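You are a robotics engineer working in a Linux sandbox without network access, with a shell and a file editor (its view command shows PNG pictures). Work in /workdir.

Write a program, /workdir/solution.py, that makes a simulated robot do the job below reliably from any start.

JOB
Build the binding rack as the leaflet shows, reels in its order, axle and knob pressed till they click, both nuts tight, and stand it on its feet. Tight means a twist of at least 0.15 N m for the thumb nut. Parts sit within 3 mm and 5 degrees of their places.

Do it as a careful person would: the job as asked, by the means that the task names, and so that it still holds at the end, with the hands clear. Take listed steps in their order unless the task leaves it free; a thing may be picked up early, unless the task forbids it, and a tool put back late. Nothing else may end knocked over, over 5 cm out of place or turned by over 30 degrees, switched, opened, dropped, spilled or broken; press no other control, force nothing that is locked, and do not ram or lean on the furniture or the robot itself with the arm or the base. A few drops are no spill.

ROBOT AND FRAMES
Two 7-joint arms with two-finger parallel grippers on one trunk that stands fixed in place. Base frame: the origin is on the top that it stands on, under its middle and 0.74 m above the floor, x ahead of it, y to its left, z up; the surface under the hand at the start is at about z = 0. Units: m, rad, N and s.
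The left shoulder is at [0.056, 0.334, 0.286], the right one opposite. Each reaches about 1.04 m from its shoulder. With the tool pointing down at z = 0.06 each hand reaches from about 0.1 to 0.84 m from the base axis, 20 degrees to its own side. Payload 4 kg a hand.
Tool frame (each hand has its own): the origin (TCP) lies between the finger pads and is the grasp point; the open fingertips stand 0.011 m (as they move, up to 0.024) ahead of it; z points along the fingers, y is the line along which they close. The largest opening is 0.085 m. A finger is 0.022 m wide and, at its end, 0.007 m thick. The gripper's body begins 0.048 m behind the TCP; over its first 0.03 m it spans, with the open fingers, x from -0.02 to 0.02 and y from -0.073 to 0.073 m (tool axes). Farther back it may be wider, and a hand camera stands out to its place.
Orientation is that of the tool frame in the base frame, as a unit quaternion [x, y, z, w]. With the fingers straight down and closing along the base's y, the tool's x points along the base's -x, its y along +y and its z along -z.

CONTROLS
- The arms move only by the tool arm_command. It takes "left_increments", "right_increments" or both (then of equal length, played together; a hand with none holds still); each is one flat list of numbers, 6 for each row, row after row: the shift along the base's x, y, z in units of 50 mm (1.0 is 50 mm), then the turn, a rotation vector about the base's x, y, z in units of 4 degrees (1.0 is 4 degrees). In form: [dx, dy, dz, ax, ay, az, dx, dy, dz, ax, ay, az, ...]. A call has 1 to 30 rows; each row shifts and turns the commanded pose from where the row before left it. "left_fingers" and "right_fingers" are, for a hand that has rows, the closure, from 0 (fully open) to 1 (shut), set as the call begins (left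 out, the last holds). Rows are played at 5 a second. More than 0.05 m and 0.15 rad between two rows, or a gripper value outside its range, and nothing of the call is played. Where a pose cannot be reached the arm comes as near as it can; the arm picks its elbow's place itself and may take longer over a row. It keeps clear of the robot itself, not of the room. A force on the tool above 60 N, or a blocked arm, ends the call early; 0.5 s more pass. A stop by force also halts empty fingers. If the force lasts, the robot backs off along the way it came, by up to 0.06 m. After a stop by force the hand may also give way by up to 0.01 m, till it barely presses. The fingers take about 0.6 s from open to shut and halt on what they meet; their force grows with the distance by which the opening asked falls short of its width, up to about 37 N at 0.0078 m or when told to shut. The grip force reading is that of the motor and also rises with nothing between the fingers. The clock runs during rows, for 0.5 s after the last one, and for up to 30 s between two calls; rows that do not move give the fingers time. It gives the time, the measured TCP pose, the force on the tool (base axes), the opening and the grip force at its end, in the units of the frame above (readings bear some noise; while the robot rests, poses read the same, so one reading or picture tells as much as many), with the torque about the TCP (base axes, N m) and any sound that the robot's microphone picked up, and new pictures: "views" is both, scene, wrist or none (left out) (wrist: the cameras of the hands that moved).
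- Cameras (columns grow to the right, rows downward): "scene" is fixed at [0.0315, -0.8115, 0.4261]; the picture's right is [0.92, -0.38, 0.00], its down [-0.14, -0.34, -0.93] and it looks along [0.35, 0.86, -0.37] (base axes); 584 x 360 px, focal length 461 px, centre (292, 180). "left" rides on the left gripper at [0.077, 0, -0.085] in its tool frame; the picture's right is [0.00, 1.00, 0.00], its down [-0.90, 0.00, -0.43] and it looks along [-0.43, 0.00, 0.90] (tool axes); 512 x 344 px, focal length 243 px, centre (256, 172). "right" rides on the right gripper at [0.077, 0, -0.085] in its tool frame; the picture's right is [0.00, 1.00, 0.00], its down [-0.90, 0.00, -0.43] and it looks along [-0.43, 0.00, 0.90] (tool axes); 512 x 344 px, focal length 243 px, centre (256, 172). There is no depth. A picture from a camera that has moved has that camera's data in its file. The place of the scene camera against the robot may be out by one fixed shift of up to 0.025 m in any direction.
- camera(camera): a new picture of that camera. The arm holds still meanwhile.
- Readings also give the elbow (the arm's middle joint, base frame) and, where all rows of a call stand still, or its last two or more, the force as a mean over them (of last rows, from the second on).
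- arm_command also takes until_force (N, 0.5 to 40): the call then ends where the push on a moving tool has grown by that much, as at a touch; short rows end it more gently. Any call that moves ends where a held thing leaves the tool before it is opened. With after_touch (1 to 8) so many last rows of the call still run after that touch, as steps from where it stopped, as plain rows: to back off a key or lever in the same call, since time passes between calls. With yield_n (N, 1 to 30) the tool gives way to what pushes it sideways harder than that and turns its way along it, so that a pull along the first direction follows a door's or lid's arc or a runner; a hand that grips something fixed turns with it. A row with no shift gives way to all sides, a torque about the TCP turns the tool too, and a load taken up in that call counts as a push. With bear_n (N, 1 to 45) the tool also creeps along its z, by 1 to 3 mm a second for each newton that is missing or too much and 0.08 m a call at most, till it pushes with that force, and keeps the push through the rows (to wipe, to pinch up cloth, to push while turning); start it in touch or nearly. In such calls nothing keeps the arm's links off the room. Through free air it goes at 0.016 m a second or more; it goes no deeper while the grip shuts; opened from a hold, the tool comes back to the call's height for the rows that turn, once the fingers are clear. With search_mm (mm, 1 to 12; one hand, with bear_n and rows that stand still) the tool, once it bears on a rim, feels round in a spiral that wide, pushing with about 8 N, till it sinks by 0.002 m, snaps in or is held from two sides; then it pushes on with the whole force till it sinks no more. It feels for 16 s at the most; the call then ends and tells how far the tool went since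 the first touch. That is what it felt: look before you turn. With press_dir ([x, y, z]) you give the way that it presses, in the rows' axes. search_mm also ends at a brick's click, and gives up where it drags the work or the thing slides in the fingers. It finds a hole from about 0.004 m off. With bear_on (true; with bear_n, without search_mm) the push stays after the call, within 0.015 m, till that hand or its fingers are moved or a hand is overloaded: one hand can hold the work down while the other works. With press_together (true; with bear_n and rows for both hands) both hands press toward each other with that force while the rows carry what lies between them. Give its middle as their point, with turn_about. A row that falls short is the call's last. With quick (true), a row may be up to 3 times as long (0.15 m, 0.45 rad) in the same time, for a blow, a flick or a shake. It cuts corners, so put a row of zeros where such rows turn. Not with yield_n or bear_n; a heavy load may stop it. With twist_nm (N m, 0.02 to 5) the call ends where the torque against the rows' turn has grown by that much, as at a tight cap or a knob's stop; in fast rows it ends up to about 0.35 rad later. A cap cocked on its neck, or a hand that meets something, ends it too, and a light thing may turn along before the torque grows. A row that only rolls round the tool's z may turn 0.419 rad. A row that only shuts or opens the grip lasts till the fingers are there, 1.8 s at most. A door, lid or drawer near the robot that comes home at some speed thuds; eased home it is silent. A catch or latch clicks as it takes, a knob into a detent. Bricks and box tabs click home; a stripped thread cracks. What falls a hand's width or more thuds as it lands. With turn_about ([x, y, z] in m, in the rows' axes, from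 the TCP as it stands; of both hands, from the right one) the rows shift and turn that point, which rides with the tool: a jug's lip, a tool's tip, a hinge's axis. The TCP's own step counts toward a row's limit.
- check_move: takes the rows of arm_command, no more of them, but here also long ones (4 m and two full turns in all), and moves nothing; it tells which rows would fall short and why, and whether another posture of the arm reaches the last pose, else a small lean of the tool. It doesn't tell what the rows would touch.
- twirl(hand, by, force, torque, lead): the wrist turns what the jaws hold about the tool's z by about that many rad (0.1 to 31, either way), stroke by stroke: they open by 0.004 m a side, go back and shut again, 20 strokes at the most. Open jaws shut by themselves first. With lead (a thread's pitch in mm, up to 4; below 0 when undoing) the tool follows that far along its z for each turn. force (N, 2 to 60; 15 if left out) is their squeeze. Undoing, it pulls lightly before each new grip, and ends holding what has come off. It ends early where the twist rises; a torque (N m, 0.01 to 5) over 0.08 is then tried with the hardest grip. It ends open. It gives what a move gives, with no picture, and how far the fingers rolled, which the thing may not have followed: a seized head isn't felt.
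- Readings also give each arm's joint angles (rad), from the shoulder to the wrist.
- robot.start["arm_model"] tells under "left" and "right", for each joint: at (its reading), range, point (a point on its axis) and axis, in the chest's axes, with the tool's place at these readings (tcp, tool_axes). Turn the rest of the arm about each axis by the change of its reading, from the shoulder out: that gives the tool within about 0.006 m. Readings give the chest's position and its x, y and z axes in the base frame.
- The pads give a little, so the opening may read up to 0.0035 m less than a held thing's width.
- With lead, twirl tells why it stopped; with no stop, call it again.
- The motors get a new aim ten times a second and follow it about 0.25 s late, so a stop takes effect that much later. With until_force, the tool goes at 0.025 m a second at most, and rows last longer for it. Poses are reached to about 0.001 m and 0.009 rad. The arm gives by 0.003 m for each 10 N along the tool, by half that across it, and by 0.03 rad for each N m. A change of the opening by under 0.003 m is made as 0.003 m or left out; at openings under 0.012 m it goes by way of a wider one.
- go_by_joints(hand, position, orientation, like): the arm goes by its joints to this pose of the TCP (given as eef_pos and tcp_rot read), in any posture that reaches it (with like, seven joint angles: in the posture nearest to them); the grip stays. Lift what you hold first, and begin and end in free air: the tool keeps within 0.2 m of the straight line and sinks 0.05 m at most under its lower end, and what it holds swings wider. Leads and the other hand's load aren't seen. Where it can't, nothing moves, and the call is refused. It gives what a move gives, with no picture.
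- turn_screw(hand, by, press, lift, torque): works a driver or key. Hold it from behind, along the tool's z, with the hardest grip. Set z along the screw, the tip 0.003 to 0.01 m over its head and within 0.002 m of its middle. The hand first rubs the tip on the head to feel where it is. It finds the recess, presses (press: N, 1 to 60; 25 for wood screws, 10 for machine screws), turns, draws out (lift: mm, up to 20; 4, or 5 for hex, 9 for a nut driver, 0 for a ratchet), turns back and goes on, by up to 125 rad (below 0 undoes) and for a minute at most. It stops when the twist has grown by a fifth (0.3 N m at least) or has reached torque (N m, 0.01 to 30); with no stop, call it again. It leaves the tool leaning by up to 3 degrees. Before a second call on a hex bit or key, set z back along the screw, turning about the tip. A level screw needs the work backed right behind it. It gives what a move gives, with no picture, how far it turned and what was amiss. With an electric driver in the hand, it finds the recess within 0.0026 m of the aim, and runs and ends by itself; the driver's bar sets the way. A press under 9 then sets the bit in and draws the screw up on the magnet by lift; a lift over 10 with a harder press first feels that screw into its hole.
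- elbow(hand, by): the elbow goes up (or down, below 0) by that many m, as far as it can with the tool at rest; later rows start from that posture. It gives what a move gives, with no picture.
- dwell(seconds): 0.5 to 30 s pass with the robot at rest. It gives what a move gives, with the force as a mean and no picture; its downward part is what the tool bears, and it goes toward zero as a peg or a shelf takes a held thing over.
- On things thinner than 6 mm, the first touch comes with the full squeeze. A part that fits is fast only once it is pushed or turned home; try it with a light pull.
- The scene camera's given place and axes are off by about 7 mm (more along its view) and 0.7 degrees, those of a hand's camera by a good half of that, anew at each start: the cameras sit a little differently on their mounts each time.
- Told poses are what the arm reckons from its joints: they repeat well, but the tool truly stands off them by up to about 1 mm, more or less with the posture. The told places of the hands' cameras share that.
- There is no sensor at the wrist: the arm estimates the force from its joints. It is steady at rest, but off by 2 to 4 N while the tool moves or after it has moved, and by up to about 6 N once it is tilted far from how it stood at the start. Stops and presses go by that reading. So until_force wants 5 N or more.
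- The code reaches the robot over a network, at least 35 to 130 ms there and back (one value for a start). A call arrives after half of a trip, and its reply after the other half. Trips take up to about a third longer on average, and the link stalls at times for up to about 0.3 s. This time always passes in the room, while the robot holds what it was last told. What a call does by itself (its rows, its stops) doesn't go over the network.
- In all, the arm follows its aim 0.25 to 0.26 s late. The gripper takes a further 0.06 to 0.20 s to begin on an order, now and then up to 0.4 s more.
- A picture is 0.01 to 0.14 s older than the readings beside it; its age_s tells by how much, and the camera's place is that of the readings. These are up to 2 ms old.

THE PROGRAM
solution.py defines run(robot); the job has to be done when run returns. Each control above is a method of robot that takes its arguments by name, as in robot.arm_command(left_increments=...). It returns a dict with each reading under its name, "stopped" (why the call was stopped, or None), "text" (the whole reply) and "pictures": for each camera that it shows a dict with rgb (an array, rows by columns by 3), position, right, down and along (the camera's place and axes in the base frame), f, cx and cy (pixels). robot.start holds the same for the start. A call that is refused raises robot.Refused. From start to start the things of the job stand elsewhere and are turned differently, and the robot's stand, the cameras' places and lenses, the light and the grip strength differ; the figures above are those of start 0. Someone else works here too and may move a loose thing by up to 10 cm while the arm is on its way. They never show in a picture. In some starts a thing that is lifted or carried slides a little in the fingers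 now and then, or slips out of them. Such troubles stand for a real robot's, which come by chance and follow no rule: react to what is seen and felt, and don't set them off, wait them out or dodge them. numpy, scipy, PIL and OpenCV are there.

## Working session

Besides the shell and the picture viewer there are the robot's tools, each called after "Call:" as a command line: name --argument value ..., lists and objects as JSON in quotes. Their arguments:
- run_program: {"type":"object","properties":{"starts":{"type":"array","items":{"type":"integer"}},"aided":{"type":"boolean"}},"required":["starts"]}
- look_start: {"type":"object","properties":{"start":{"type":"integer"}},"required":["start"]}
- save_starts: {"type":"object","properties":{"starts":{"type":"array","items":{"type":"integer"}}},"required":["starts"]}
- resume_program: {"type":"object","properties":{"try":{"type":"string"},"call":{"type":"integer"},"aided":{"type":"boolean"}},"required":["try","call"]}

Start 0 reads:
t: 0.0
left_eef_pos: [0.4569, 0.2945, 0.3097]
left_tcp_rot: [-0.001, 1.0, 0.0, 0.0]
left_ft_force: [0.0, 0.0, 0.0]
left_torque: [0.0, 0.0, 0.0]
left_gripper_width: 0.0851
left_gripper_force: 0.0
left_joint angles: [-0.738, 0.503, -1.286, 1.567, 0.485, 1.438, 2.56]
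left_elbow: [0.1988, 0.47, 0.658]
right_eef_pos: [0.431, -0.1593, 0.2915]
right_tcp_rot: [-0.001, 1.0, 0.0, 0.0]
right_ft_force: [0.0, 0.0, 0.0]
right_torque: [0.0, 0.0, 0.0]
right_gripper_width: 0.0851
right_gripper_force: 0.1
right_joint angles: [-0.127, 0.351, -0.77, 1.588, 0.251, 1.306, 2.464]
right_elbow: [0.199, -0.355, 0.682]
chest position: [-0.0, -0.0, 0.2858]
chest axes: [[1.0, 0.0004, 0.0], [-0.0004, 1.0, 0.0], [0.0, 0.0, 1.0]]
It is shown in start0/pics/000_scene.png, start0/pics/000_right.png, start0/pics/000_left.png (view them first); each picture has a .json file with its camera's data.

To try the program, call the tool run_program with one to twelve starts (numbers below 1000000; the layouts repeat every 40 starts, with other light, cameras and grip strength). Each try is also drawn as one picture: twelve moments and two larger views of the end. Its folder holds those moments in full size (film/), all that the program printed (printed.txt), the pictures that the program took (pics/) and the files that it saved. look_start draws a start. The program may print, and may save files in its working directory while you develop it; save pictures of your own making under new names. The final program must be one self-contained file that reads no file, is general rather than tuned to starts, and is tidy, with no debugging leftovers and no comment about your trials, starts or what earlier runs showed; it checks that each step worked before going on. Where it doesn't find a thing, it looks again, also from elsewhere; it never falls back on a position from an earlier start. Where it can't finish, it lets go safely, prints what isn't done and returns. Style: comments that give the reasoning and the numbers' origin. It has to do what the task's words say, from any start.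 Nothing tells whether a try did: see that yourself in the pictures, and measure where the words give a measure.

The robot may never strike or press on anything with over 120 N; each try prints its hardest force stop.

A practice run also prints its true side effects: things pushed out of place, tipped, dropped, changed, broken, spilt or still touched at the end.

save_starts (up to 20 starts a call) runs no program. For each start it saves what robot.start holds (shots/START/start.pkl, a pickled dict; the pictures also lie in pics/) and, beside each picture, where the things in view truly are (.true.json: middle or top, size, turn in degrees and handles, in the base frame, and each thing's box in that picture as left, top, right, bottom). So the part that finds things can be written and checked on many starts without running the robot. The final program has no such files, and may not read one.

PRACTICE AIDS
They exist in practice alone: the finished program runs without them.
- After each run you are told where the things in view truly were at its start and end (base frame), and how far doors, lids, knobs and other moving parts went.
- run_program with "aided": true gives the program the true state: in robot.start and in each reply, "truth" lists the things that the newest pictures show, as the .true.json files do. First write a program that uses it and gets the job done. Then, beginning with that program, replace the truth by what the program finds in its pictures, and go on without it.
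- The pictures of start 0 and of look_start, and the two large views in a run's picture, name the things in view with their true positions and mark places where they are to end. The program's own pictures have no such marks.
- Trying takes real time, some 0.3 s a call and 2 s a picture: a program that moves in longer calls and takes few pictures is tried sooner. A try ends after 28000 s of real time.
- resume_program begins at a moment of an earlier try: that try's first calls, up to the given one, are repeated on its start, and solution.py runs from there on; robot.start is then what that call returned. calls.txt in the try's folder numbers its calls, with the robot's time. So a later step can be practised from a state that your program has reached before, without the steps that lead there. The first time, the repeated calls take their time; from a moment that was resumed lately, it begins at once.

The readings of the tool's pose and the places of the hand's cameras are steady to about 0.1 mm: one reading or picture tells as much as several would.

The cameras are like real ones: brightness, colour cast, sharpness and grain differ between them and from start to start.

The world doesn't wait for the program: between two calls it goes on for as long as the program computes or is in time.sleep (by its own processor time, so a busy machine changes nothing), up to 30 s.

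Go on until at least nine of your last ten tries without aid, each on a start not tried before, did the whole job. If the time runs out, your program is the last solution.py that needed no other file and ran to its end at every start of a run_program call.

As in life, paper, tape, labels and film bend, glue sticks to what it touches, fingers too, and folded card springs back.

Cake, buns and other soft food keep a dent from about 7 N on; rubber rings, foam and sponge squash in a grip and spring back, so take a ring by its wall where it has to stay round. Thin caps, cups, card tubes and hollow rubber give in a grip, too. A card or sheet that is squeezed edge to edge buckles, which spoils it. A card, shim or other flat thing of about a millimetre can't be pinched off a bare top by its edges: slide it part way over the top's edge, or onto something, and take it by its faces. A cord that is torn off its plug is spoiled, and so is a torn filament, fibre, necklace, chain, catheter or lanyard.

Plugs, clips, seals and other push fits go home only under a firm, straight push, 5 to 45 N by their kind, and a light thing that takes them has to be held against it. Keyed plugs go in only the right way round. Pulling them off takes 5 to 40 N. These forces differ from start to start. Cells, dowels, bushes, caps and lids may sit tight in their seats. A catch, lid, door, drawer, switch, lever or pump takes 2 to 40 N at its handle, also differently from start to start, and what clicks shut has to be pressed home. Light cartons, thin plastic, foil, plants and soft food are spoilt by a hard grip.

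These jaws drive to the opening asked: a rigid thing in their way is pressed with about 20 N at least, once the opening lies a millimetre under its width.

```bash
cd /workdir; ls -laR . | head -50; cat start0/pics/*.json; nproc; free -g; python3 -V; pip list 2>/dev/null
```

```text
.:
total 16
drwxr-xr-x  4 agent agent 4096 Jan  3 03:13 .
drwxr-xr-x 22 root  root  4096 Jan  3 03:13 ..
drwxr-xr-x  2 agent agent 4096 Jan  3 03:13 pics
drwxr-xr-x  3 agent agent 4096 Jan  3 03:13 start0

./pics:
total 8
drwxr-xr-x 2 agent agent 4096 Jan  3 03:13 .
drwxr-xr-x 4 agent agent 4096 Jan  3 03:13 ..

./start0:
total 12
drwxr-xr-x 3 agent agent 4096 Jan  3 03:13 .
drwxr-xr-x 4 agent agent 4096 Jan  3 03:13 ..
drwxr-xr-x 2 agent agent 4096 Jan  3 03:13 pics

./start0/pics:
total 816
drwxr-xr-x 2 agent agent   4096 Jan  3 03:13 .
drwxr-xr-x 3 agent agent   4096 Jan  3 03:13 ..
-rw-r--r-- 1 agent agent    194 Jan  1  1970 000_left.json
-rw-r--r-- 1 agent agent 259440 Jan  1  1970 000_left.png
-rw-r--r-- 1 agent agent    195 Jan  1  1970 000_right.json
-rw-r--r-- 1 agent agent 233468 Jan  1  1970 000_right.png
-rw-r--r-- 1 agent agent    197 Jan  1  1970 000_scene.json
-rw-r--r-- 1 agent agent 317561 Jan  1  1970 000_scene.png
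{"position": [0.3799, 0.2954, 0.3947], "right": [-0.0022, 1.0, -0.0009], "down": [0.9014, 0.0023, 0.433], "along": [0.433, 0.0001, -0.9014], "f": 243.2, "cx": 256.0, "cy": 172.0, "age_s": 0.104}{"position": [0.355, -0.1598, 0.3763], "right": [-0.002, 1.0, -0.0008], "down": [0.9017, 0.0022, 0.4323], "along": [0.4323, 0.0002, -0.9017], "f": 243.2, "cx": 256.0, "cy": 172.0, "age_s": 0.125}{"position": [0.0315, -0.8115, 0.4261], "right": [0.9247, -0.3808, 0.0], "down": [-0.1404, -0.341, -0.9295], "along": [0.354, 0.8595, -0.3688], "f": 461.3, "cx": 292.0, "cy": 180.0, "age_s": 0.118}2
               total        used        free      shared  buff/cache   available
Mem:               3           0           3           0           0           3
Swap:              0           0           0
Python 3.13.15
```

View /workdir/start0/pics/000_scene.png

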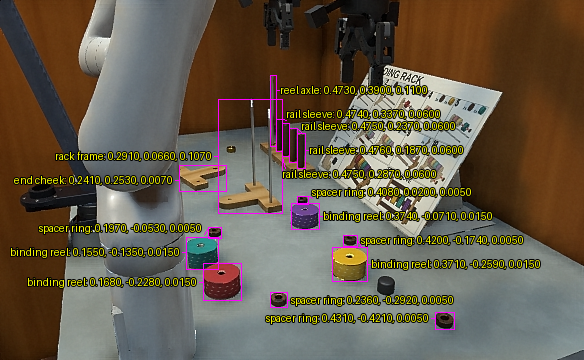

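View /workdir/start0/pics/000_right.png

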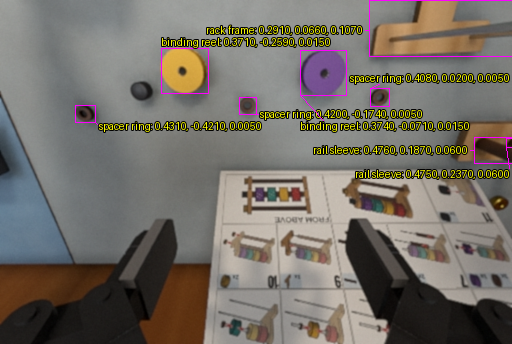

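View /workdir/start0/pics/000_left.png

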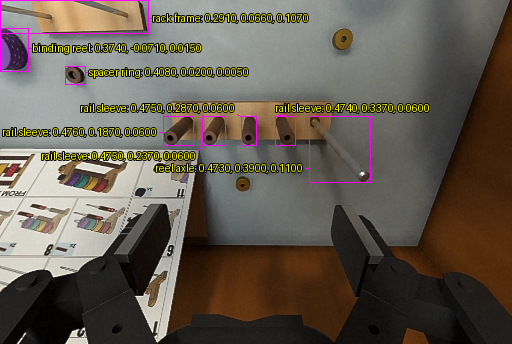

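Call:
save_starts --starts '[0,1,2,3,4,5,6,7,8,9,10,11,12,13,14,15,16,17,18,19]'

```text
shots/0: start.pkl, pics/000_scene.true.json, pics/000_right.true.json, pics/000_left.true.json
shots/1: start.pkl, pics/000_scene.true.json, pics/000_right.true.json, pics/000_left.true.json
shots/2: start.pkl, pics/000_scene.true.json, pics/000_right.true.json, pics/000_left.true.json
shots/3: start.pkl, pics/000_scene.true.json, pics/000_right.true.json, pics/000_left.true.json
shots/4: start.pkl, pics/000_scene.true.json, pics/000_right.true.json, pics/000_left.true.json
shots/5: start.pkl, pics/000_scene.true.json, pics/000_right.true.json, pics/000_left.true.json
shots/6: start.pkl, pics/000_scene.true.json, pics/000_right.true.json, pics/000_left.true.json
shots/7: start.pkl, pics/000_scene.true.json, pics/000_right.true.json, pics/000_left.true.json
shots/8: start.pkl, pics/000_scene.true.json, pics/000_right.true.json, pics/000_left.true.json
shots/9: start.pkl, pics/000_scene.true.json, pics/000_right.true.json, pics/000_left.true.json
shots/10: start.pkl, pics/000_scene.true.json, pics/000_right.true.json, pics/000_left.true.json
shots/11: start.pkl, pics/000_scene.true.json, pics/000_right.true.json, pics/000_left.true.json
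shots/12: start.pkl, pics/000_scene.true.json, pics/000_right.true.json, pics/000_left.true.json
shots/13: start.pkl, pics/000_scene.true.json, pics/000_right.true.json, pics/000_left.true.json
shots/14: start.pkl, pics/000_scene.true.json, pics/000_right.true.json, pics/000_left.true.json
shots/15: start.pkl, pics/000_scene.true.json, pics/000_right.true.json, pics/000_left.true.json
shots/16: start.pkl, pics/000_scene.true.json, pics/000_right.true.json, pics/000_left.true.json
shots/17: start.pkl, pics/000_scene.true.json, pics/000_right.true.json, pics/000_left.true.json
shots/18: start.pkl, pics/000_scene.true.json, pics/000_right.true.json, pics/000_left.true.json
shots/19: start.pkl, pics/000_scene.true.json, pics/000_right.true.json, pics/000_left.true.json
```

Call:
look_start --start 1

```text
t: 0.0
left_eef_pos: [0.4568, 0.2945, 0.3203]
left_tcp_rot: [0.0, 1.0, 0.0, 0.001]
left_ft_force: [0.0, 0.0, 0.0]
left_torque: [0.0, 0.0, 0.0]
left_gripper_width: 0.0851
left_gripper_force: 0.1
left_joint angles: [-0.735, 0.478, -1.267, 1.541, 0.459, 1.457, 2.59]
left_elbow: [0.1931, 0.4641, 0.6621]
right_eef_pos: [0.4583, -0.0389, 0.2521]
right_tcp_rot: [-0.001, 1.0, 0.001, 0.001]
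right_ft_force: [0.0, 0.0, 0.0]
right_torque: [0.0, 0.0, 0.0]
right_gripper_width: 0.0851
right_gripper_force: 0.0
right_joint angles: [0.44, 0.501, -0.304, 1.398, 0.152, 1.262, 2.388]
right_elbow: [0.244, -0.2501, 0.656]
chest position: [-0.0001, -0.0001, 0.2858]
chest axes: [[1.0, 0.0, 0.0], [0.0, 1.0, 0.0], [0.0, 0.0, 1.0]]
pictures: runs/002_start1/pics/000_scene.png, runs/002_start1/pics/000_right.png, runs/002_start1/pics/000_left.png
```

Call:
save_starts --starts '[20,21,22,23,24,25,26,27]'

```text
shots/20: start.pkl, pics/000_scene.true.json, pics/000_right.true.json, pics/000_left.true.json
shots/21: start.pkl, pics/000_scene.true.json, pics/000_right.true.json, pics/000_left.true.json
shots/22: start.pkl, pics/000_scene.true.json, pics/000_right.true.json, pics/000_left.true.json
shots/23: start.pkl, pics/000_scene.true.json, pics/000_right.true.json, pics/000_left.true.json
shots/24: start.pkl, pics/000_scene.true.json, pics/000_right.true.json, pics/000_left.true.json
shots/25: start.pkl, pics/000_scene.true.json, pics/000_right.true.json, pics/000_left.true.json
shots/26: start.pkl, pics/000_scene.true.json, pics/000_right.true.json, pics/000_left.true.json
shots/27: start.pkl, pics/000_scene.true.json, pics/000_right.true.json, pics/000_left.true.json
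```

```bash
cd /workdir; cat shots/0/pics/*.true.json; echo; python3 -c "
import pickle
d=pickle.load(open('shots/0/start.pkl','rb'))
for k,v in d.items():
    if k!='pictures': print(k,':',v)
for k,v in d['pictures'].items(): print(k,{a:(b if a!='rgb' else b.shape) for a,b in v.items()})
"; python3 -c "import cv2,scipy,numpy,PIL;print(cv2.__version__,scipy.__version__,numpy.__version__,PIL.__version__)"; python3 -c "import matplotlib; print('mpl')"; python3 -c "import mujoco"; which gcc g++
```

```text
{"time_s": 0.0, "things": [{"name": "rack frame", "centre": [0.291, 0.066, 0.107], "size": [0.144, 0.118, 0.215], "yaw": 92.0, "tilt": 0, "foot_top_z": [0.0, 0.215], "box": [0, 0, 148, 33]}, {"name": "spacer ring", "centre": [0.42, -0.174, 0.005], "size": [0.024, 0.024, 0.01], "yaw": 16.0, "tilt": 0, "foot_top_z": [0.0, 0.01]}, {"name": "binding reel", "centre": [0.168, -0.228, 0.015], "size": [0.056, 0.056, 0.03], "yaw": 67.0, "tilt": 0, "foot_top_z": [0.0, 0.03]}, {"name": "spacer ring", "centre": [0.197, -0.053, 0.005], "size": [0.024, 0.024, 0.01], "yaw": 90.0, "tilt": 0, "foot_top_z": [0.0, 0.01]}, {"name": "binding reel", "centre": [0.371, -0.259, 0.015], "size": [0.056, 0.056, 0.03], "yaw": -16.0, "tilt": 0, "foot_top_z": [0.0, 0.03]}, {"name": "spacer ring", "centre": [0.431, -0.421, 0.005], "size": [0.024, 0.024, 0.01], "yaw": 173.0, "tilt": 0, "foot_top_z": [0.0, 0.01]}, {"name": "binding reel", "centre": [0.155, -0.135, 0.015], "size": [0.056, 0.056, 0.03], "yaw": 23.0, "tilt": 0, "foot_top_z": [0.0, 0.03]}, {"name": "spacer ring", "centre": [0.408, 0.02, 0.005], "size": [0.024, 0.024, 0.01], "yaw": -145.0, "tilt": 0, "foot_top_z": [0.0, 0.01], "box": [65, 66, 85, 84]}, {"name": "binding reel", "centre": [0.374, -0.071, 0.015], "size": [0.056, 0.056, 0.03], "yaw":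 26.0, "tilt": 0, "foot_top_z": [0.0, 0.03], "box": [0, 28, 28, 71]}, {"name": "spacer ring", "centre": [0.236, -0.292, 0.005], "size": [0.024, 0.024, 0.01], "yaw": -77.0, "tilt": 0, "foot_top_z": [0.0, 0.01]}, {"name": "rail sleeve", "centre": [0.474, 0.337, 0.06], "size": [0.019, 0.019, 0.087], "yaw": -89.0, "tilt": 0, "foot_top_z": [0.016, 0.103], "box": [275, 116, 295, 145]}, {"name": "rail sleeve", "centre": [0.475, 0.287, 0.06], "size": [0.019, 0.019, 0.087], "yaw": -89.0, "tilt": 0, "foot_top_z": [0.016, 0.103], "box": [241, 116, 256, 145]}, {"name": "rail sleeve", "centre": [0.475, 0.237, 0.06], "size": [0.019, 0.019, 0.087], "yaw": -89.0, "tilt": 0, "foot_top_z": [0.016, 0.103], "box": [202, 116, 225, 145]}, {"name": "rail sleeve", "centre": [0.476, 0.187, 0.06], "size": [0.019, 0.019, 0.087], "yaw": -89.0, "tilt": 0, "foot_top_z": [0.016, 0.103], "box": [163, 116, 193, 145]}, {"name": "end cheek", "centre": [0.241, 0.253, 0.007], "size": [0.144, 0.118, 0.014], "yaw": -74.0, "tilt": 0, "foot_top_z": [0.0, 0.014]}, {"name": "reel axle", "centre": [0.473, 0.39, 0.11], "size": [0.018, 0.018, 0.213], "yaw": -89.0, "tilt": 0, "foot_top_z": [0.004, 0.217], "box": [309, 116, 370, 182]}]}{"time_s": 0.0, "things": [{"name": "rack frame", "centre": [0.291, 0.066, 0.107], "size": [0.144, 0.118, 0.215], "yaw": 92.0, "tilt": 0, "foot_top_z": [0.0, 0.215], "box": [369, 0, 512, 56]}, {"name": "spacer ring", "centre": [0.42, -0.174, 0.005], "size": [0.024, 0.024, 0.01], "yaw": 16.0, "tilt": 0, "foot_top_z": [0.0, 0.01], "box": [239, 97, 256, 114]}, {"name": "binding reel", "centre": [0.168, -0.228, 0.015], "size": [0.056, 0.056, 0.03], "yaw": 67.0, "tilt": 0, "foot_top_z": [0.0, 0.03]}, {"name": "spacer ring", "centre": [0.197, -0.053, 0.005], "size": [0.024, 0.024, 0.01], "yaw":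 90.0, "tilt": 0, "foot_top_z": [0.0, 0.01]}, {"name": "binding reel", "centre": [0.371, -0.259, 0.015], "size": [0.056, 0.056, 0.03], "yaw": -16.0, "tilt": 0, "foot_top_z": [0.0, 0.03], "box": [161, 48, 208, 93]}, {"name": "spacer ring", "centre": [0.431, -0.421, 0.005], "size": [0.024, 0.024, 0.01], "yaw": 173.0, "tilt": 0, "foot_top_z": [0.0, 0.01], "box": [75, 105, 95, 122]}, {"name": "binding reel", "centre": [0.155, -0.135, 0.015], "size": [0.056, 0.056, 0.03], "yaw": 23.0, "tilt": 0, "foot_top_z": [0.0, 0.03]}, {"name": "spacer ring", "centre": [0.408, 0.02, 0.005], "size": [0.024, 0.024, 0.01], "yaw": -145.0, "tilt": 0, "foot_top_z": [0.0, 0.01], "box": [370, 88, 389, 106]}, {"name": "binding reel", "centre": [0.374, -0.071, 0.015], "size": [0.056, 0.056, 0.03], "yaw": 26.0, "tilt": 0, "foot_top_z": [0.0, 0.03], "box": [300, 50, 346, 95]}, {"name": "spacer ring", "centre": [0.236, -0.292, 0.005], "size": [0.024, 0.024, 0.01], "yaw": -77.0, "tilt": 0, "foot_top_z": [0.0, 0.01]}, {"name": "rail sleeve", "centre": [0.474, 0.337, 0.06], "size": [0.019, 0.019, 0.087], "yaw": -89.0, "tilt": 0, "foot_top_z": [0.016, 0.103]}, {"name": "rail sleeve", "centre": [0.475, 0.287, 0.06], "size": [0.019, 0.019, 0.087], "yaw": -89.0, "tilt": 0, "foot_top_z": [0.016, 0.103]}, {"name": "rail sleeve", "centre": [0.475, 0.237, 0.06], "size": [0.019, 0.019, 0.087], "yaw": -89.0, "tilt": 0, "foot_top_z": [0.016, 0.103], "box": [506, 138, 512, 147]}, {"name": "rail sleeve", "centre": [0.476, 0.187, 0.06], "size": [0.019, 0.019, 0.087], "yaw": -89.0, "tilt": 0, "foot_top_z": [0.016, 0.103], "box": [474, 137, 512, 163]}, {"name": "end cheek", "centre": [0.241, 0.253, 0.007], "size": [0.144, 0.118, 0.014], "yaw": -74.0, "tilt": 0, "foot_top_z": [0.0, 0.014]}, {"name": "reel axle", "centre":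 [0.473, 0.39, 0.11], "size": [0.018, 0.018, 0.213], "yaw": -89.0, "tilt": 0, "foot_top_z": [0.004, 0.217]}]}{"time_s": 0.0, "things": [{"name": "rack frame", "centre": [0.291, 0.066, 0.107], "size": [0.144, 0.118, 0.215], "yaw": 92.0, "tilt": 0, "foot_top_z": [0.0, 0.215], "box": [218, 99, 282, 213]}, {"name": "spacer ring", "centre": [0.42, -0.174, 0.005], "size": [0.024, 0.024, 0.01], "yaw": 16.0, "tilt": 0, "foot_top_z": [0.0, 0.01], "box": [343, 235, 357, 246]}, {"name": "binding reel", "centre": [0.168, -0.228, 0.015], "size": [0.056, 0.056, 0.03], "yaw": 67.0, "tilt": 0, "foot_top_z": [0.0, 0.03], "box": [203, 263, 241, 300]}, {"name": "spacer ring", "centre": [0.197, -0.053, 0.005], "size": [0.024, 0.024, 0.01], "yaw": 90.0, "tilt": 0, "foot_top_z": [0.0, 0.01], "box": [208, 227, 221, 238]}, {"name": "binding reel", "centre": [0.371, -0.259, 0.015], "size": [0.056, 0.056, 0.03], "yaw": -16.0, "tilt": 0, "foot_top_z": [0.0, 0.03], "box": [332, 247, 367, 281]}, {"name": "spacer ring", "centre": [0.431, -0.421, 0.005], "size": [0.024, 0.024, 0.01], "yaw": 173.0, "tilt": 0, "foot_top_z": [0.0, 0.01], "box": [435, 312, 454, 329]}, {"name": "binding reel", "centre": [0.155, -0.135, 0.015], "size": [0.056, 0.056, 0.03], "yaw": 23.0, "tilt": 0, "foot_top_z": [0.0, 0.03], "box": [186, 237, 218, 269]}, {"name": "spacer ring", "centre": [0.408, 0.02, 0.005], "size": [0.024, 0.024, 0.01], "yaw": -145.0, "tilt": 0, "foot_top_z": [0.0, 0.01], "box": [297, 196, 308, 204]}, {"name": "binding reel", "centre": [0.374, -0.071, 0.015], "size": [0.056, 0.056, 0.03], "yaw": 26.0, "tilt": 0, "foot_top_z": [0.0, 0.03], "box": [291, 203, 319, 229]}, {"name": "spacer ring", "centre": [0.236, -0.292, 0.005], "size": [0.024, 0.024, 0.01], "yaw": -77.0, "tilt": 0, "foot_top_z": [0.0, 0.01],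 "box": [270, 292, 287, 307]}, {"name": "rail sleeve", "centre": [0.474, 0.337, 0.06], "size": [0.019, 0.019, 0.087], "yaw": -89.0, "tilt": 0, "foot_top_z": [0.016, 0.103], "box": [276, 119, 282, 151]}, {"name": "rail sleeve", "centre": [0.475, 0.287, 0.06], "size": [0.019, 0.019, 0.087], "yaw": -89.0, "tilt": 0, "foot_top_z": [0.016, 0.103], "box": [282, 123, 289, 156]}, {"name": "rail sleeve", "centre": [0.475, 0.237, 0.06], "size": [0.019, 0.019, 0.087], "yaw": -89.0, "tilt": 0, "foot_top_z": [0.016, 0.103], "box": [289, 128, 297, 162]}, {"name": "rail sleeve", "centre": [0.476, 0.187, 0.06], "size": [0.019, 0.019, 0.087], "yaw": -89.0, "tilt": 0, "foot_top_z": [0.016, 0.103], "box": [297, 133, 305, 168]}, {"name": "end cheek", "centre": [0.241, 0.253, 0.007], "size": [0.144, 0.118, 0.014], "yaw": -74.0, "tilt": 0, "foot_top_z": [0.0, 0.014], "box": [179, 165, 226, 191]}, {"name": "reel axle", "centre": [0.473, 0.39, 0.11], "size": [0.018, 0.018, 0.213], "yaw": -89.0, "tilt": 0, "foot_top_z": [0.004, 0.217], "box": [270, 75, 276, 146]}]}
stopped : None
text : t: 0.0
left_eef_pos: [0.4569, 0.2945, 0.3097]
left_tcp_rot: [-0.001, 1.0, 0.0, 0.0]
left_ft_force: [0.0, 0.0, 0.0]
left_torque: [0.0, 0.0, 0.0]
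left_gripper_width: 0.0851
left_gripper_force: 0.0
left_joint angles: [-0.738, 0.503, -1.286, 1.567, 0.485, 1.438, 2.56]
left_elbow: [0.1988, 0.47, 0.658]
right_eef_pos: [0.431, -0.1593, 0.2915]
right_tcp_rot: [-0.001, 1.0, 0.0, 0.0]
right_ft_force: [0.0, 0.0, 0.0]
right_torque: [0.0, 0.0, 0.0]
right_gripper_width: 0.0851
right_gripper_force: 0.1
right_joint angles: [-0.127, 0.351, -0.77, 1.588, 0.251, 1.306, 2.464]
right_elbow: [0.199, -0.355, 0.682]
chest position: [-0.0, -0.0, 0.2858]
chest axes: [[1.0, 0.0004, 0.0], [-0.0004, 1.0, 0.0], [0.0, 0.0, 1.0]]
t : 0.0
left_eef_pos : [0.4569, 0.2945, 0.3097]
left_tcp_rot : [-0.001, 1.0, 0.0, 0.0]
left_ft_force : [0.0, 0.0, 0.0]
left_torque : [0.0, 0.0, 0.0]
left_gripper_width : 0.0851
left_gripper_force : 0.0
left_joint angles : [-0.738, 0.503, -1.286, 1.567, 0.485, 1.438, 2.56]
left_elbow : [0.1988, 0.47, 0.658]
right_eef_pos : [0.431, -0.1593, 0.2915]
right_tcp_rot : [-0.001, 1.0, 0.0, 0.0]
right_ft_force : [0.0, 0.0, 0.0]
right_torque : [0.0, 0.0, 0.0]
right_gripper_width : 0.0851
right_gripper_force : 0.1
right_joint angles : [-0.127, 0.351, -0.77, 1.588, 0.251, 1.306, 2.464]
right_elbow : [0.199, -0.355, 0.682]
chest position : [-0.0, -0.0, 0.2858]
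chest axes : [[1.0, 0.0004, 0.0], [-0.0004, 1.0, 0.0], [0.0, 0.0, 1.0]]
arm_model : {'left': {'at': [-0.73915, 0.50248, -1.28718, 1.56696, 0.4852, 1.43833, 2.56092], 'range': [[-3.05433, 3.05433], [-2.19911, 2.19911], [-3.05433, 3.05433], [0.03491, 2.53073], [-3.05433, 3.05433], [-2.04204, 2.04204], [-3.05433, 3.05433]], 'point': [[0.06, 0.33, -0.1283], [0.0564, 0.334, 0.0], [0.127, 0.4069, 0.1844], [0.1991, 0.4703, 0.3717], [0.3692, 0.3522, 0.3473], [0.457, 0.2945, 0.3334], [0.4569, 0.2943, 0.1659]], 'axis': [[0.0, 0.0, -1.0], [-0.6737, 0.739, 0.0], [0.356, 0.3245, 0.8764], [0.4333, 0.7736, -0.4624], [0.8293, -0.5431, -0.1314], [0.5478, 0.8366, -0.0001], [0.0004, -0.0004, -1.0]], 'slides': [False, False, False, False, False, False, False], 'tcp': [0.457, 0.2942, 0.0239], 'tool_axes': [[-1.0, -0.001, -0.0004], [-0.001, 1.0, -0.0004], [0.0004, -0.0004, -1.0]]}, 'right': {'at': [-0.12706, 0.35151, -0.76899, 1.58755, 0.2508, 1.30481, 2.46475], 'range': [[-3.05433, 3.05433], [-2.19911, 2.19911], [-3.05433, 3.05433], [0.03491, 2.53073], [-3.05433, 3.05433], [-2.04204, 2.04204], [-3.05433, 3.05433]], 'point': [[0.06, -0.33, -0.1283], [0.0593, -0.3353, 0.0], [0.1304, -0.3508, 0.1975], [0.1987, -0.3549, 0.3966], [0.3518, -0.2238, 0.3433], [0.4313, -0.1596, 0.3154], [0.4311, -0.1595, 0.1479]], 'axis': [[0.0, 0.0, 1.0], [0.1267, 0.9919, 0.0], [-0.3416, 0.0436, -0.9388], [-0.5565, 0.7956, 0.2395], [-0.7515, -0.605, 0.2632], [-0.627, 0.779, 0.0001], [0.0003, 0.0002, 1.0]], 'slides': [False, False, False, False, False, False, False], 'tcp': [0.4311, -0.1595, 0.0059], 'tool_axes': [[-1.0, -0.0009, 0.0003], [-0.0009, 1.0, -0.0002], [-0.0003, -0.0002, -1.0]]}}
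scene {'position': array([ 0.0315, -0.8115,  0.4261]), 'right': array([ 0.9247, -0.3808,  0.    ]), 'down': array([-0.1404, -0.341 , -0.9295]), 'along': array([ 0.354 ,  0.8595, -0.3688]), 'f': 461.3, 'cx': 292.0, 'cy': 180.0, 'age_s': 0.118, 'rgb': (360, 584, 3)}
right {'position': array([ 0.355 , -0.1598,  0.3763]), 'right': array([-2.e-03,  1.e+00, -8.e-04]), 'down': array([0.9017, 0.0022, 0.4323]), 'along': array([ 4.323e-01,  2.000e-04, -9.017e-01]), 'f': 243.2, 'cx': 256.0, 'cy': 172.0, 'age_s': 0.125, 'rgb': (344, 512, 3)}
left {'position': array([0.3799, 0.2954, 0.3947]), 'right': array([-2.2e-03,  1.0e+00, -9.0e-04]), 'down': array([0.9014, 0.0023, 0.433 ]), 'along': array([ 4.330e-01,  1.000e-04, -9.014e-01]), 'f': 243.2, 'cx': 256.0, 'cy': 172.0, 'age_s': 0.104, 'rgb': (344, 512, 3)}
4.12.0 1.16.1 2.3.5 12.3.0Traceback (most recent call last):
  File "<string>", line 1, in <module>
    import matplotlib; print('mpl')
    ^^^^^^^^^^^^^^^^^
ModuleNotFoundError: No module named 'matplotlib'
which: no gcc in (/usr/local/sbin:/usr/local/bin:/usr/sbin:/usr/bin:/sbin:/bin)
which: no g++ in (/usr/local/sbin:/usr/local/bin:/usr/sbin:/usr/bin:/sbin:/bin)
```

View /workdir/runs/002_start1/pics/000_scene.png

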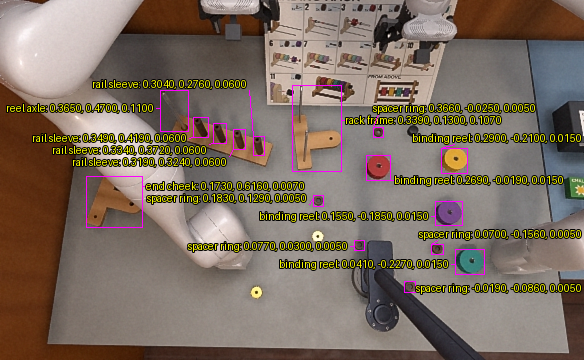

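```bash
cd /workdir; mkdir -p tmp; cat > tools.py <<'E'
import pickle, json, numpy as np, cv2, glob, os
def load(s): return pickle.load(open(f'/workdir/shots/{s}/start.pkl','rb'))
def truth(s): return json.load(open(f'/workdir/shots/{s}/pics/000_scene.true.json'))['things']
def save(name, rgb, k=1):
    if k!=1: rgb=cv2.resize(rgb,None,fx=k,fy=k,interpolation=cv2.INTER_CUBIC)
    cv2.imwrite('/workdir/tmp/'+name+'.png', rgb[...,::-1] if rgb.ndim==3 else rgb)
def tile(ims, cols, labels=None):
    h=max(i.shape[0] for i in ims); w=max(i.shape[1] for i in ims)
    rows=(len(ims)+cols-1)//cols
    out=np.zeros((rows*h,cols*w,3),np.uint8)
    for n,i in enumerate(ims):
        if i.ndim==2: i=np.dstack([i]*3)
        i=i.copy()
        if labels: cv2.putText(i,str(labels[n]),(4,18),0,0.6,(255,255,0),2)
        out[n//cols*h:n//cols*h+i.shape[0], n%cols*w:n%cols*w+i.shape[1]]=i
    return out
E
python3 -c "
from tools import *
for b in (0,12):
    save(f'sc{b}',tile([load(s)['pictures']['scene']['rgb'] for s in range(b,b+12)],3,list(range(b,b+12))))
for s in range(28):
    d=load(s); t=truth(s)
    print(s,d['pictures']['scene']['position'],d['left_eef_pos'],d['right_eef_pos'],d['arm_model']['left']['point'][1],d['chest position'],[(x['name'],x['centre'][:2],x['yaw']) for x in t if x['name'] in('rack frame','end cheek','reel axle')], len(t))
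"
```

```text
0 [ 0.0315 -0.8115  0.4261] [0.4569, 0.2945, 0.3097] [0.431, -0.1593, 0.2915] [0.0564, 0.334, 0.0] [-0.0, -0.0, 0.2858] [('rack frame', [0.291, 0.066], 92.0), ('end cheek', [0.241, 0.253], -74.0), ('reel axle', [0.473, 0.39], -89.0)] 16
1 [-0.0567  0.1803  1.0861] [0.4568, 0.2945, 0.3203] [0.4583, -0.0389, 0.2521] [0.0564, 0.334, 0.0] [-0.0001, -0.0001, 0.2858] [('rack frame', [0.339, 0.13], -173.0), ('end cheek', [0.173, 0.616], 167.0), ('reel axle', [0.365, 0.47], -107.0)] 16
2 [-0.0132  0.1305  1.039 ] [0.4556, 0.2959, 0.3486] [0.4423, -0.1263, 0.2643] [0.0565, 0.3341, 0.0] [0.0001, -0.0002, 0.2859] [('rack frame', [0.39, 0.083], -87.0), ('end cheek', [0.181, 0.111], -86.0), ('reel axle', [0.429, 0.481], -100.0)] 16
3 [ 0.0785 -0.6985  0.3421] [0.5093, 0.4877, 0.2581] [0.3761, -0.0154, 0.3564] [0.061, 0.3353, 0.0] [-0.0001, 0.0, 0.2857] [('rack frame', [0.338, 0.154], -8.0), ('end cheek', [0.222, 0.339], 180.0), ('reel axle', [0.396, 0.486], -84.0)] 16
4 [0.0947 0.0478 1.0868] [0.4894, 0.4718, 0.2766] [0.5354, -0.091, 0.2887] [0.0605, 0.3354, 0.0] [-0.0001, -0.0002, 0.2857] [('rack frame', [0.374, 0.139], -10.0), ('end cheek', [0.183, 0.456], 85.0), ('reel axle', [0.521, 0.494], -97.0)] 16
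5 [-0.3777 -1.1513  0.4168] [0.4581, 0.0397, 0.3678] [0.5402, -0.4718, 0.2688] [0.0627, 0.3346, 0.0] [-0.0, -0.0, 0.2858] [('rack frame', [0.293, -0.08], -180.0), ('end cheek', [0.126, 0.188], -155.0), ('reel axle', [0.447, 0.315], -96.0)] 16
6 [ 0.0674 -0.7809  0.485 ] [0.3923, 0.5626, 0.327] [0.3715, 0.0589, 0.2802] [0.0586, 0.3352, 0.0] [0.0, -0.0001, 0.2857] [('rack frame', [0.196, 0.331], 3.0), ('end cheek', [0.194, 0.14], -90.0), ('reel axle', [0.413, 0.508], -88.0)] 16
7 [-0.1086  0.1606  1.0642] [0.3745, 0.266, 0.3293] [0.4468, -0.1063, 0.2545] [0.0645, 0.3271, 0.0] [-0.0, -0.0, 0.2856] [('rack frame', [0.259, 0.052], -90.0), ('end cheek', [0.184, 0.458], 92.0), ('reel axle', [0.388, 0.417], -77.0)] 16
8 [-1.2433 -1.3307  0.8608] [0.4925, 0.3872, 0.3356] [0.3626, -0.1001, 0.3476] [0.0629, 0.3346, 0.0] [-0.0, 0.0002, 0.2856] [('rack frame', [0.266, 0.158], 26.0), ('end cheek', [0.218, 0.501], -62.0), ('reel axle', [0.443, 0.518], -109.0)] 16
9 [ 0.0427 -0.7274  0.4199] [0.4797, 0.4036, 0.3365] [0.3765, -0.0065, 0.2739] [0.0611, 0.3353, 0.0] [0.0001, 0.0001, 0.2859] [('rack frame', [0.423, 0.102], -91.0), ('end cheek', [0.638, 0.283], -108.0), ('reel axle', [0.446, 0.465], -91.0)] 16
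10 [-0.3318 -1.2521  0.5764] [0.5417, 0.0461, 0.2804] [0.4146, -0.5034, 0.3491] [0.0614, 0.3352, 0.0] [-0.0, -0.0001, 0.2858] [('rack frame', [0.196, -0.11], 123.0), ('end cheek', [0.084, 0.174], -74.0), ('reel axle', [0.445, 0.26], -110.0)] 16
11 [ 0.016  -0.8346  0.4905] [0.4349, 0.148, 0.3321] [0.4113, -0.206, 0.3381] [0.0597, 0.3354, 0.0] [-0.0001, -0.0, 0.2856] [('rack frame', [0.331, -0.036], -64.0), ('end cheek', [0.329, 0.176], -76.0), ('reel axle', [0.557, 0.311], -111.0)] 16
12 [-0.4423 -0.47    0.4868] [0.4083, 0.6321, 0.3183] [0.3757, 0.024, 0.3273] [0.0575, 0.3348, 0.0] [-0.0001, 0.0, 0.2856] [('rack frame', [0.393, 0.178], -89.0), ('end cheek', [0.203, 0.302], -177.0), ('reel axle', [0.439, 0.552], -64.0)] 16
13 [-0.0447 -0.9544  0.5123] [0.5436, 0.0006, 0.3218] [0.4668, -0.4182, 0.2469] [0.0625, 0.3348, 0.0] [-0.0002, -0.0001, 0.2858] [('rack frame', [0.346, -0.121], -103.0), ('end cheek', [0.214, 0.131], 28.0), ('reel axle', [0.426, 0.253], -95.0)] 16
14 [-0.0792  0.0119  0.7793] [0.4925, 0.4246, 0.2982] [0.3728, -0.0498, 0.3037] [0.0612, 0.3352, 0.0] [0.0, 0.0002, 0.2859] [('rack frame', [0.375, 0.231], -5.0), ('end cheek', [0.167, 0.459], -96.0), ('reel axle', [0.389, 0.552], -86.0)] 16
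15 [-0.0673 -1.1192  0.5663] [0.4738, 0.2664, 0.286] [0.4364, -0.1443, 0.3267] [0.0571, 0.3345, 0.0] [0.0002, 0.0001, 0.2857] [('rack frame', [0.386, 0.061], 63.0), ('end cheek', [0.337, 0.327], -52.0), ('reel axle', [0.475, 0.42], -90.0)] 16
16 [-0.0902  0.0378  1.0832] [0.5095, 0.316, 0.296] [0.3743, -0.0372, 0.2758] [0.057, 0.3344, 0.0] [0.0001, -0.0001, 0.2858] [('rack frame', [0.381, 0.053], -91.0), ('end cheek', [0.158, 0.084], -172.0), ('reel axle', [0.478, 0.43], -63.0)] 16
17 [-0.2769 -1.2126  0.6919] [0.5417, 0.0388, 0.3112] [0.445, -0.3651, 0.2504] [0.062, 0.335, 0.0] [0.0, 0.0001, 0.2858] [('rack frame', [0.376, -0.141], -22.0), ('end cheek', [0.066, 0.183], 107.0), ('reel axle', [0.452, 0.214], -78.0)] 16
18 [ 0.0019 -0.0606  1.1246] [0.3581, 0.1157, 0.3562] [0.4686, -0.275, 0.329] [0.0614, 0.3352, 0.0] [-0.0, -0.0001, 0.2858] [('rack frame', [0.221, 0.046], 8.0), ('end cheek', [0.244, 0.299], -171.0), ('reel axle', [0.472, 0.472], -103.0)] 16
19 [-0.0826 -0.328   0.9347] [0.4125, 0.3547, 0.2929] [0.446, -0.1109, 0.2893] [0.0649, 0.3278, 0.0] [0.0, -0.0001, 0.2857] [('rack frame', [0.361, 0.115], -100.0), ('end cheek', [0.169, 0.055], 4.0), ('reel axle', [0.477, 0.467], -89.0)] 16
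20 [-0.5143 -1.5034  0.4671] [0.4849, 0.4084, 0.2748] [0.4438, -0.121, 0.3335] [0.0632, 0.3344, 0.0] [0.0001, -0.0, 0.2857] [('rack frame', [0.39, 0.017], 122.0), ('end cheek', [0.266, 0.245], 123.0), ('reel axle', [0.532, 0.377], -97.0)] 16
21 [ 0.1121 -0.7265  0.4665] [0.4593, 0.4274, 0.3328] [0.3762, -0.0116, 0.3066] [0.0606, 0.3353, 0.0] [-0.0, -0.0001, 0.2859] [('rack frame', [0.342, 0.157], -139.0), ('end cheek', [0.181, 0.478], 179.0), ('reel axle', [0.432, 0.5], -85.0)] 16
22 [-0.1902  0.1347  1.1345] [0.4251, 0.4032, 0.2533] [0.375, 0.0292, 0.3525] [0.0637, 0.3339, 0.0] [-0.0001, -0.0, 0.2858] [('rack frame', [0.249, 0.266], -36.0), ('end cheek', [0.253, 0.062], -157.0), ('reel axle', [0.413, 0.384], -77.0)] 16
23 [-0.0242  0.055   1.073 ] [0.468, 0.4106, 0.2556] [0.4587, -0.0357, 0.2552] [0.0615, 0.3352, 0.0] [-0.0002, 0.0002, 0.2858] [('rack frame', [0.339, 0.122], -96.0), ('end cheek', [0.354, 0.293], 176.0), ('reel axle', [0.548, 0.509], -93.0)] 16
24 [-0.0037 -0.8991  0.431 ] [0.4726, 0.2689, 0.2799] [0.4331, -0.1559, 0.3022] [0.0569, 0.3344, 0.0] [0.0002, -0.0001, 0.286] [('rack frame', [0.401, 0.046], 101.0), ('end cheek', [0.217, 0.146], -54.0), ('reel axle', [0.426, 0.429], -69.0)] 16
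25 [ 0.0571 -0.7978  0.5223] [0.4451, 0.1158, 0.3236] [0.4135, -0.2018, 0.3481] [0.0607, 0.3353, 0.0] [-0.0, 0.0001, 0.2857] [('rack frame', [0.356, -0.011], -89.0), ('end cheek', [0.311, 0.179], 68.0), ('reel axle', [0.463, 0.317], -92.0)] 16
26 [ 0.0993 -0.9379  0.4247] [0.5368, 0.0827, 0.3549] [0.4958, -0.3752, 0.2809] [0.0614, 0.3352, 0.0] [0.0001, 0.0001, 0.2859] [('rack frame', [0.224, -0.052], -113.0), ('end cheek', [0.234, 0.195], 164.0), ('reel axle', [0.469, 0.368], -99.0)] 16
27 [-0.0682  0.0499  1.0547] [0.524, 0.5249, 0.2883] [0.3768, 0.001, 0.3399] [0.0602, 0.3354, 0.0] [-0.0001, 0.0, 0.2858] [('rack frame', [0.316, 0.159], 109.0), ('end cheek', [0.258, 0.385], 84.0), ('reel axle', [0.451, 0.377], -82.0)] 16
```

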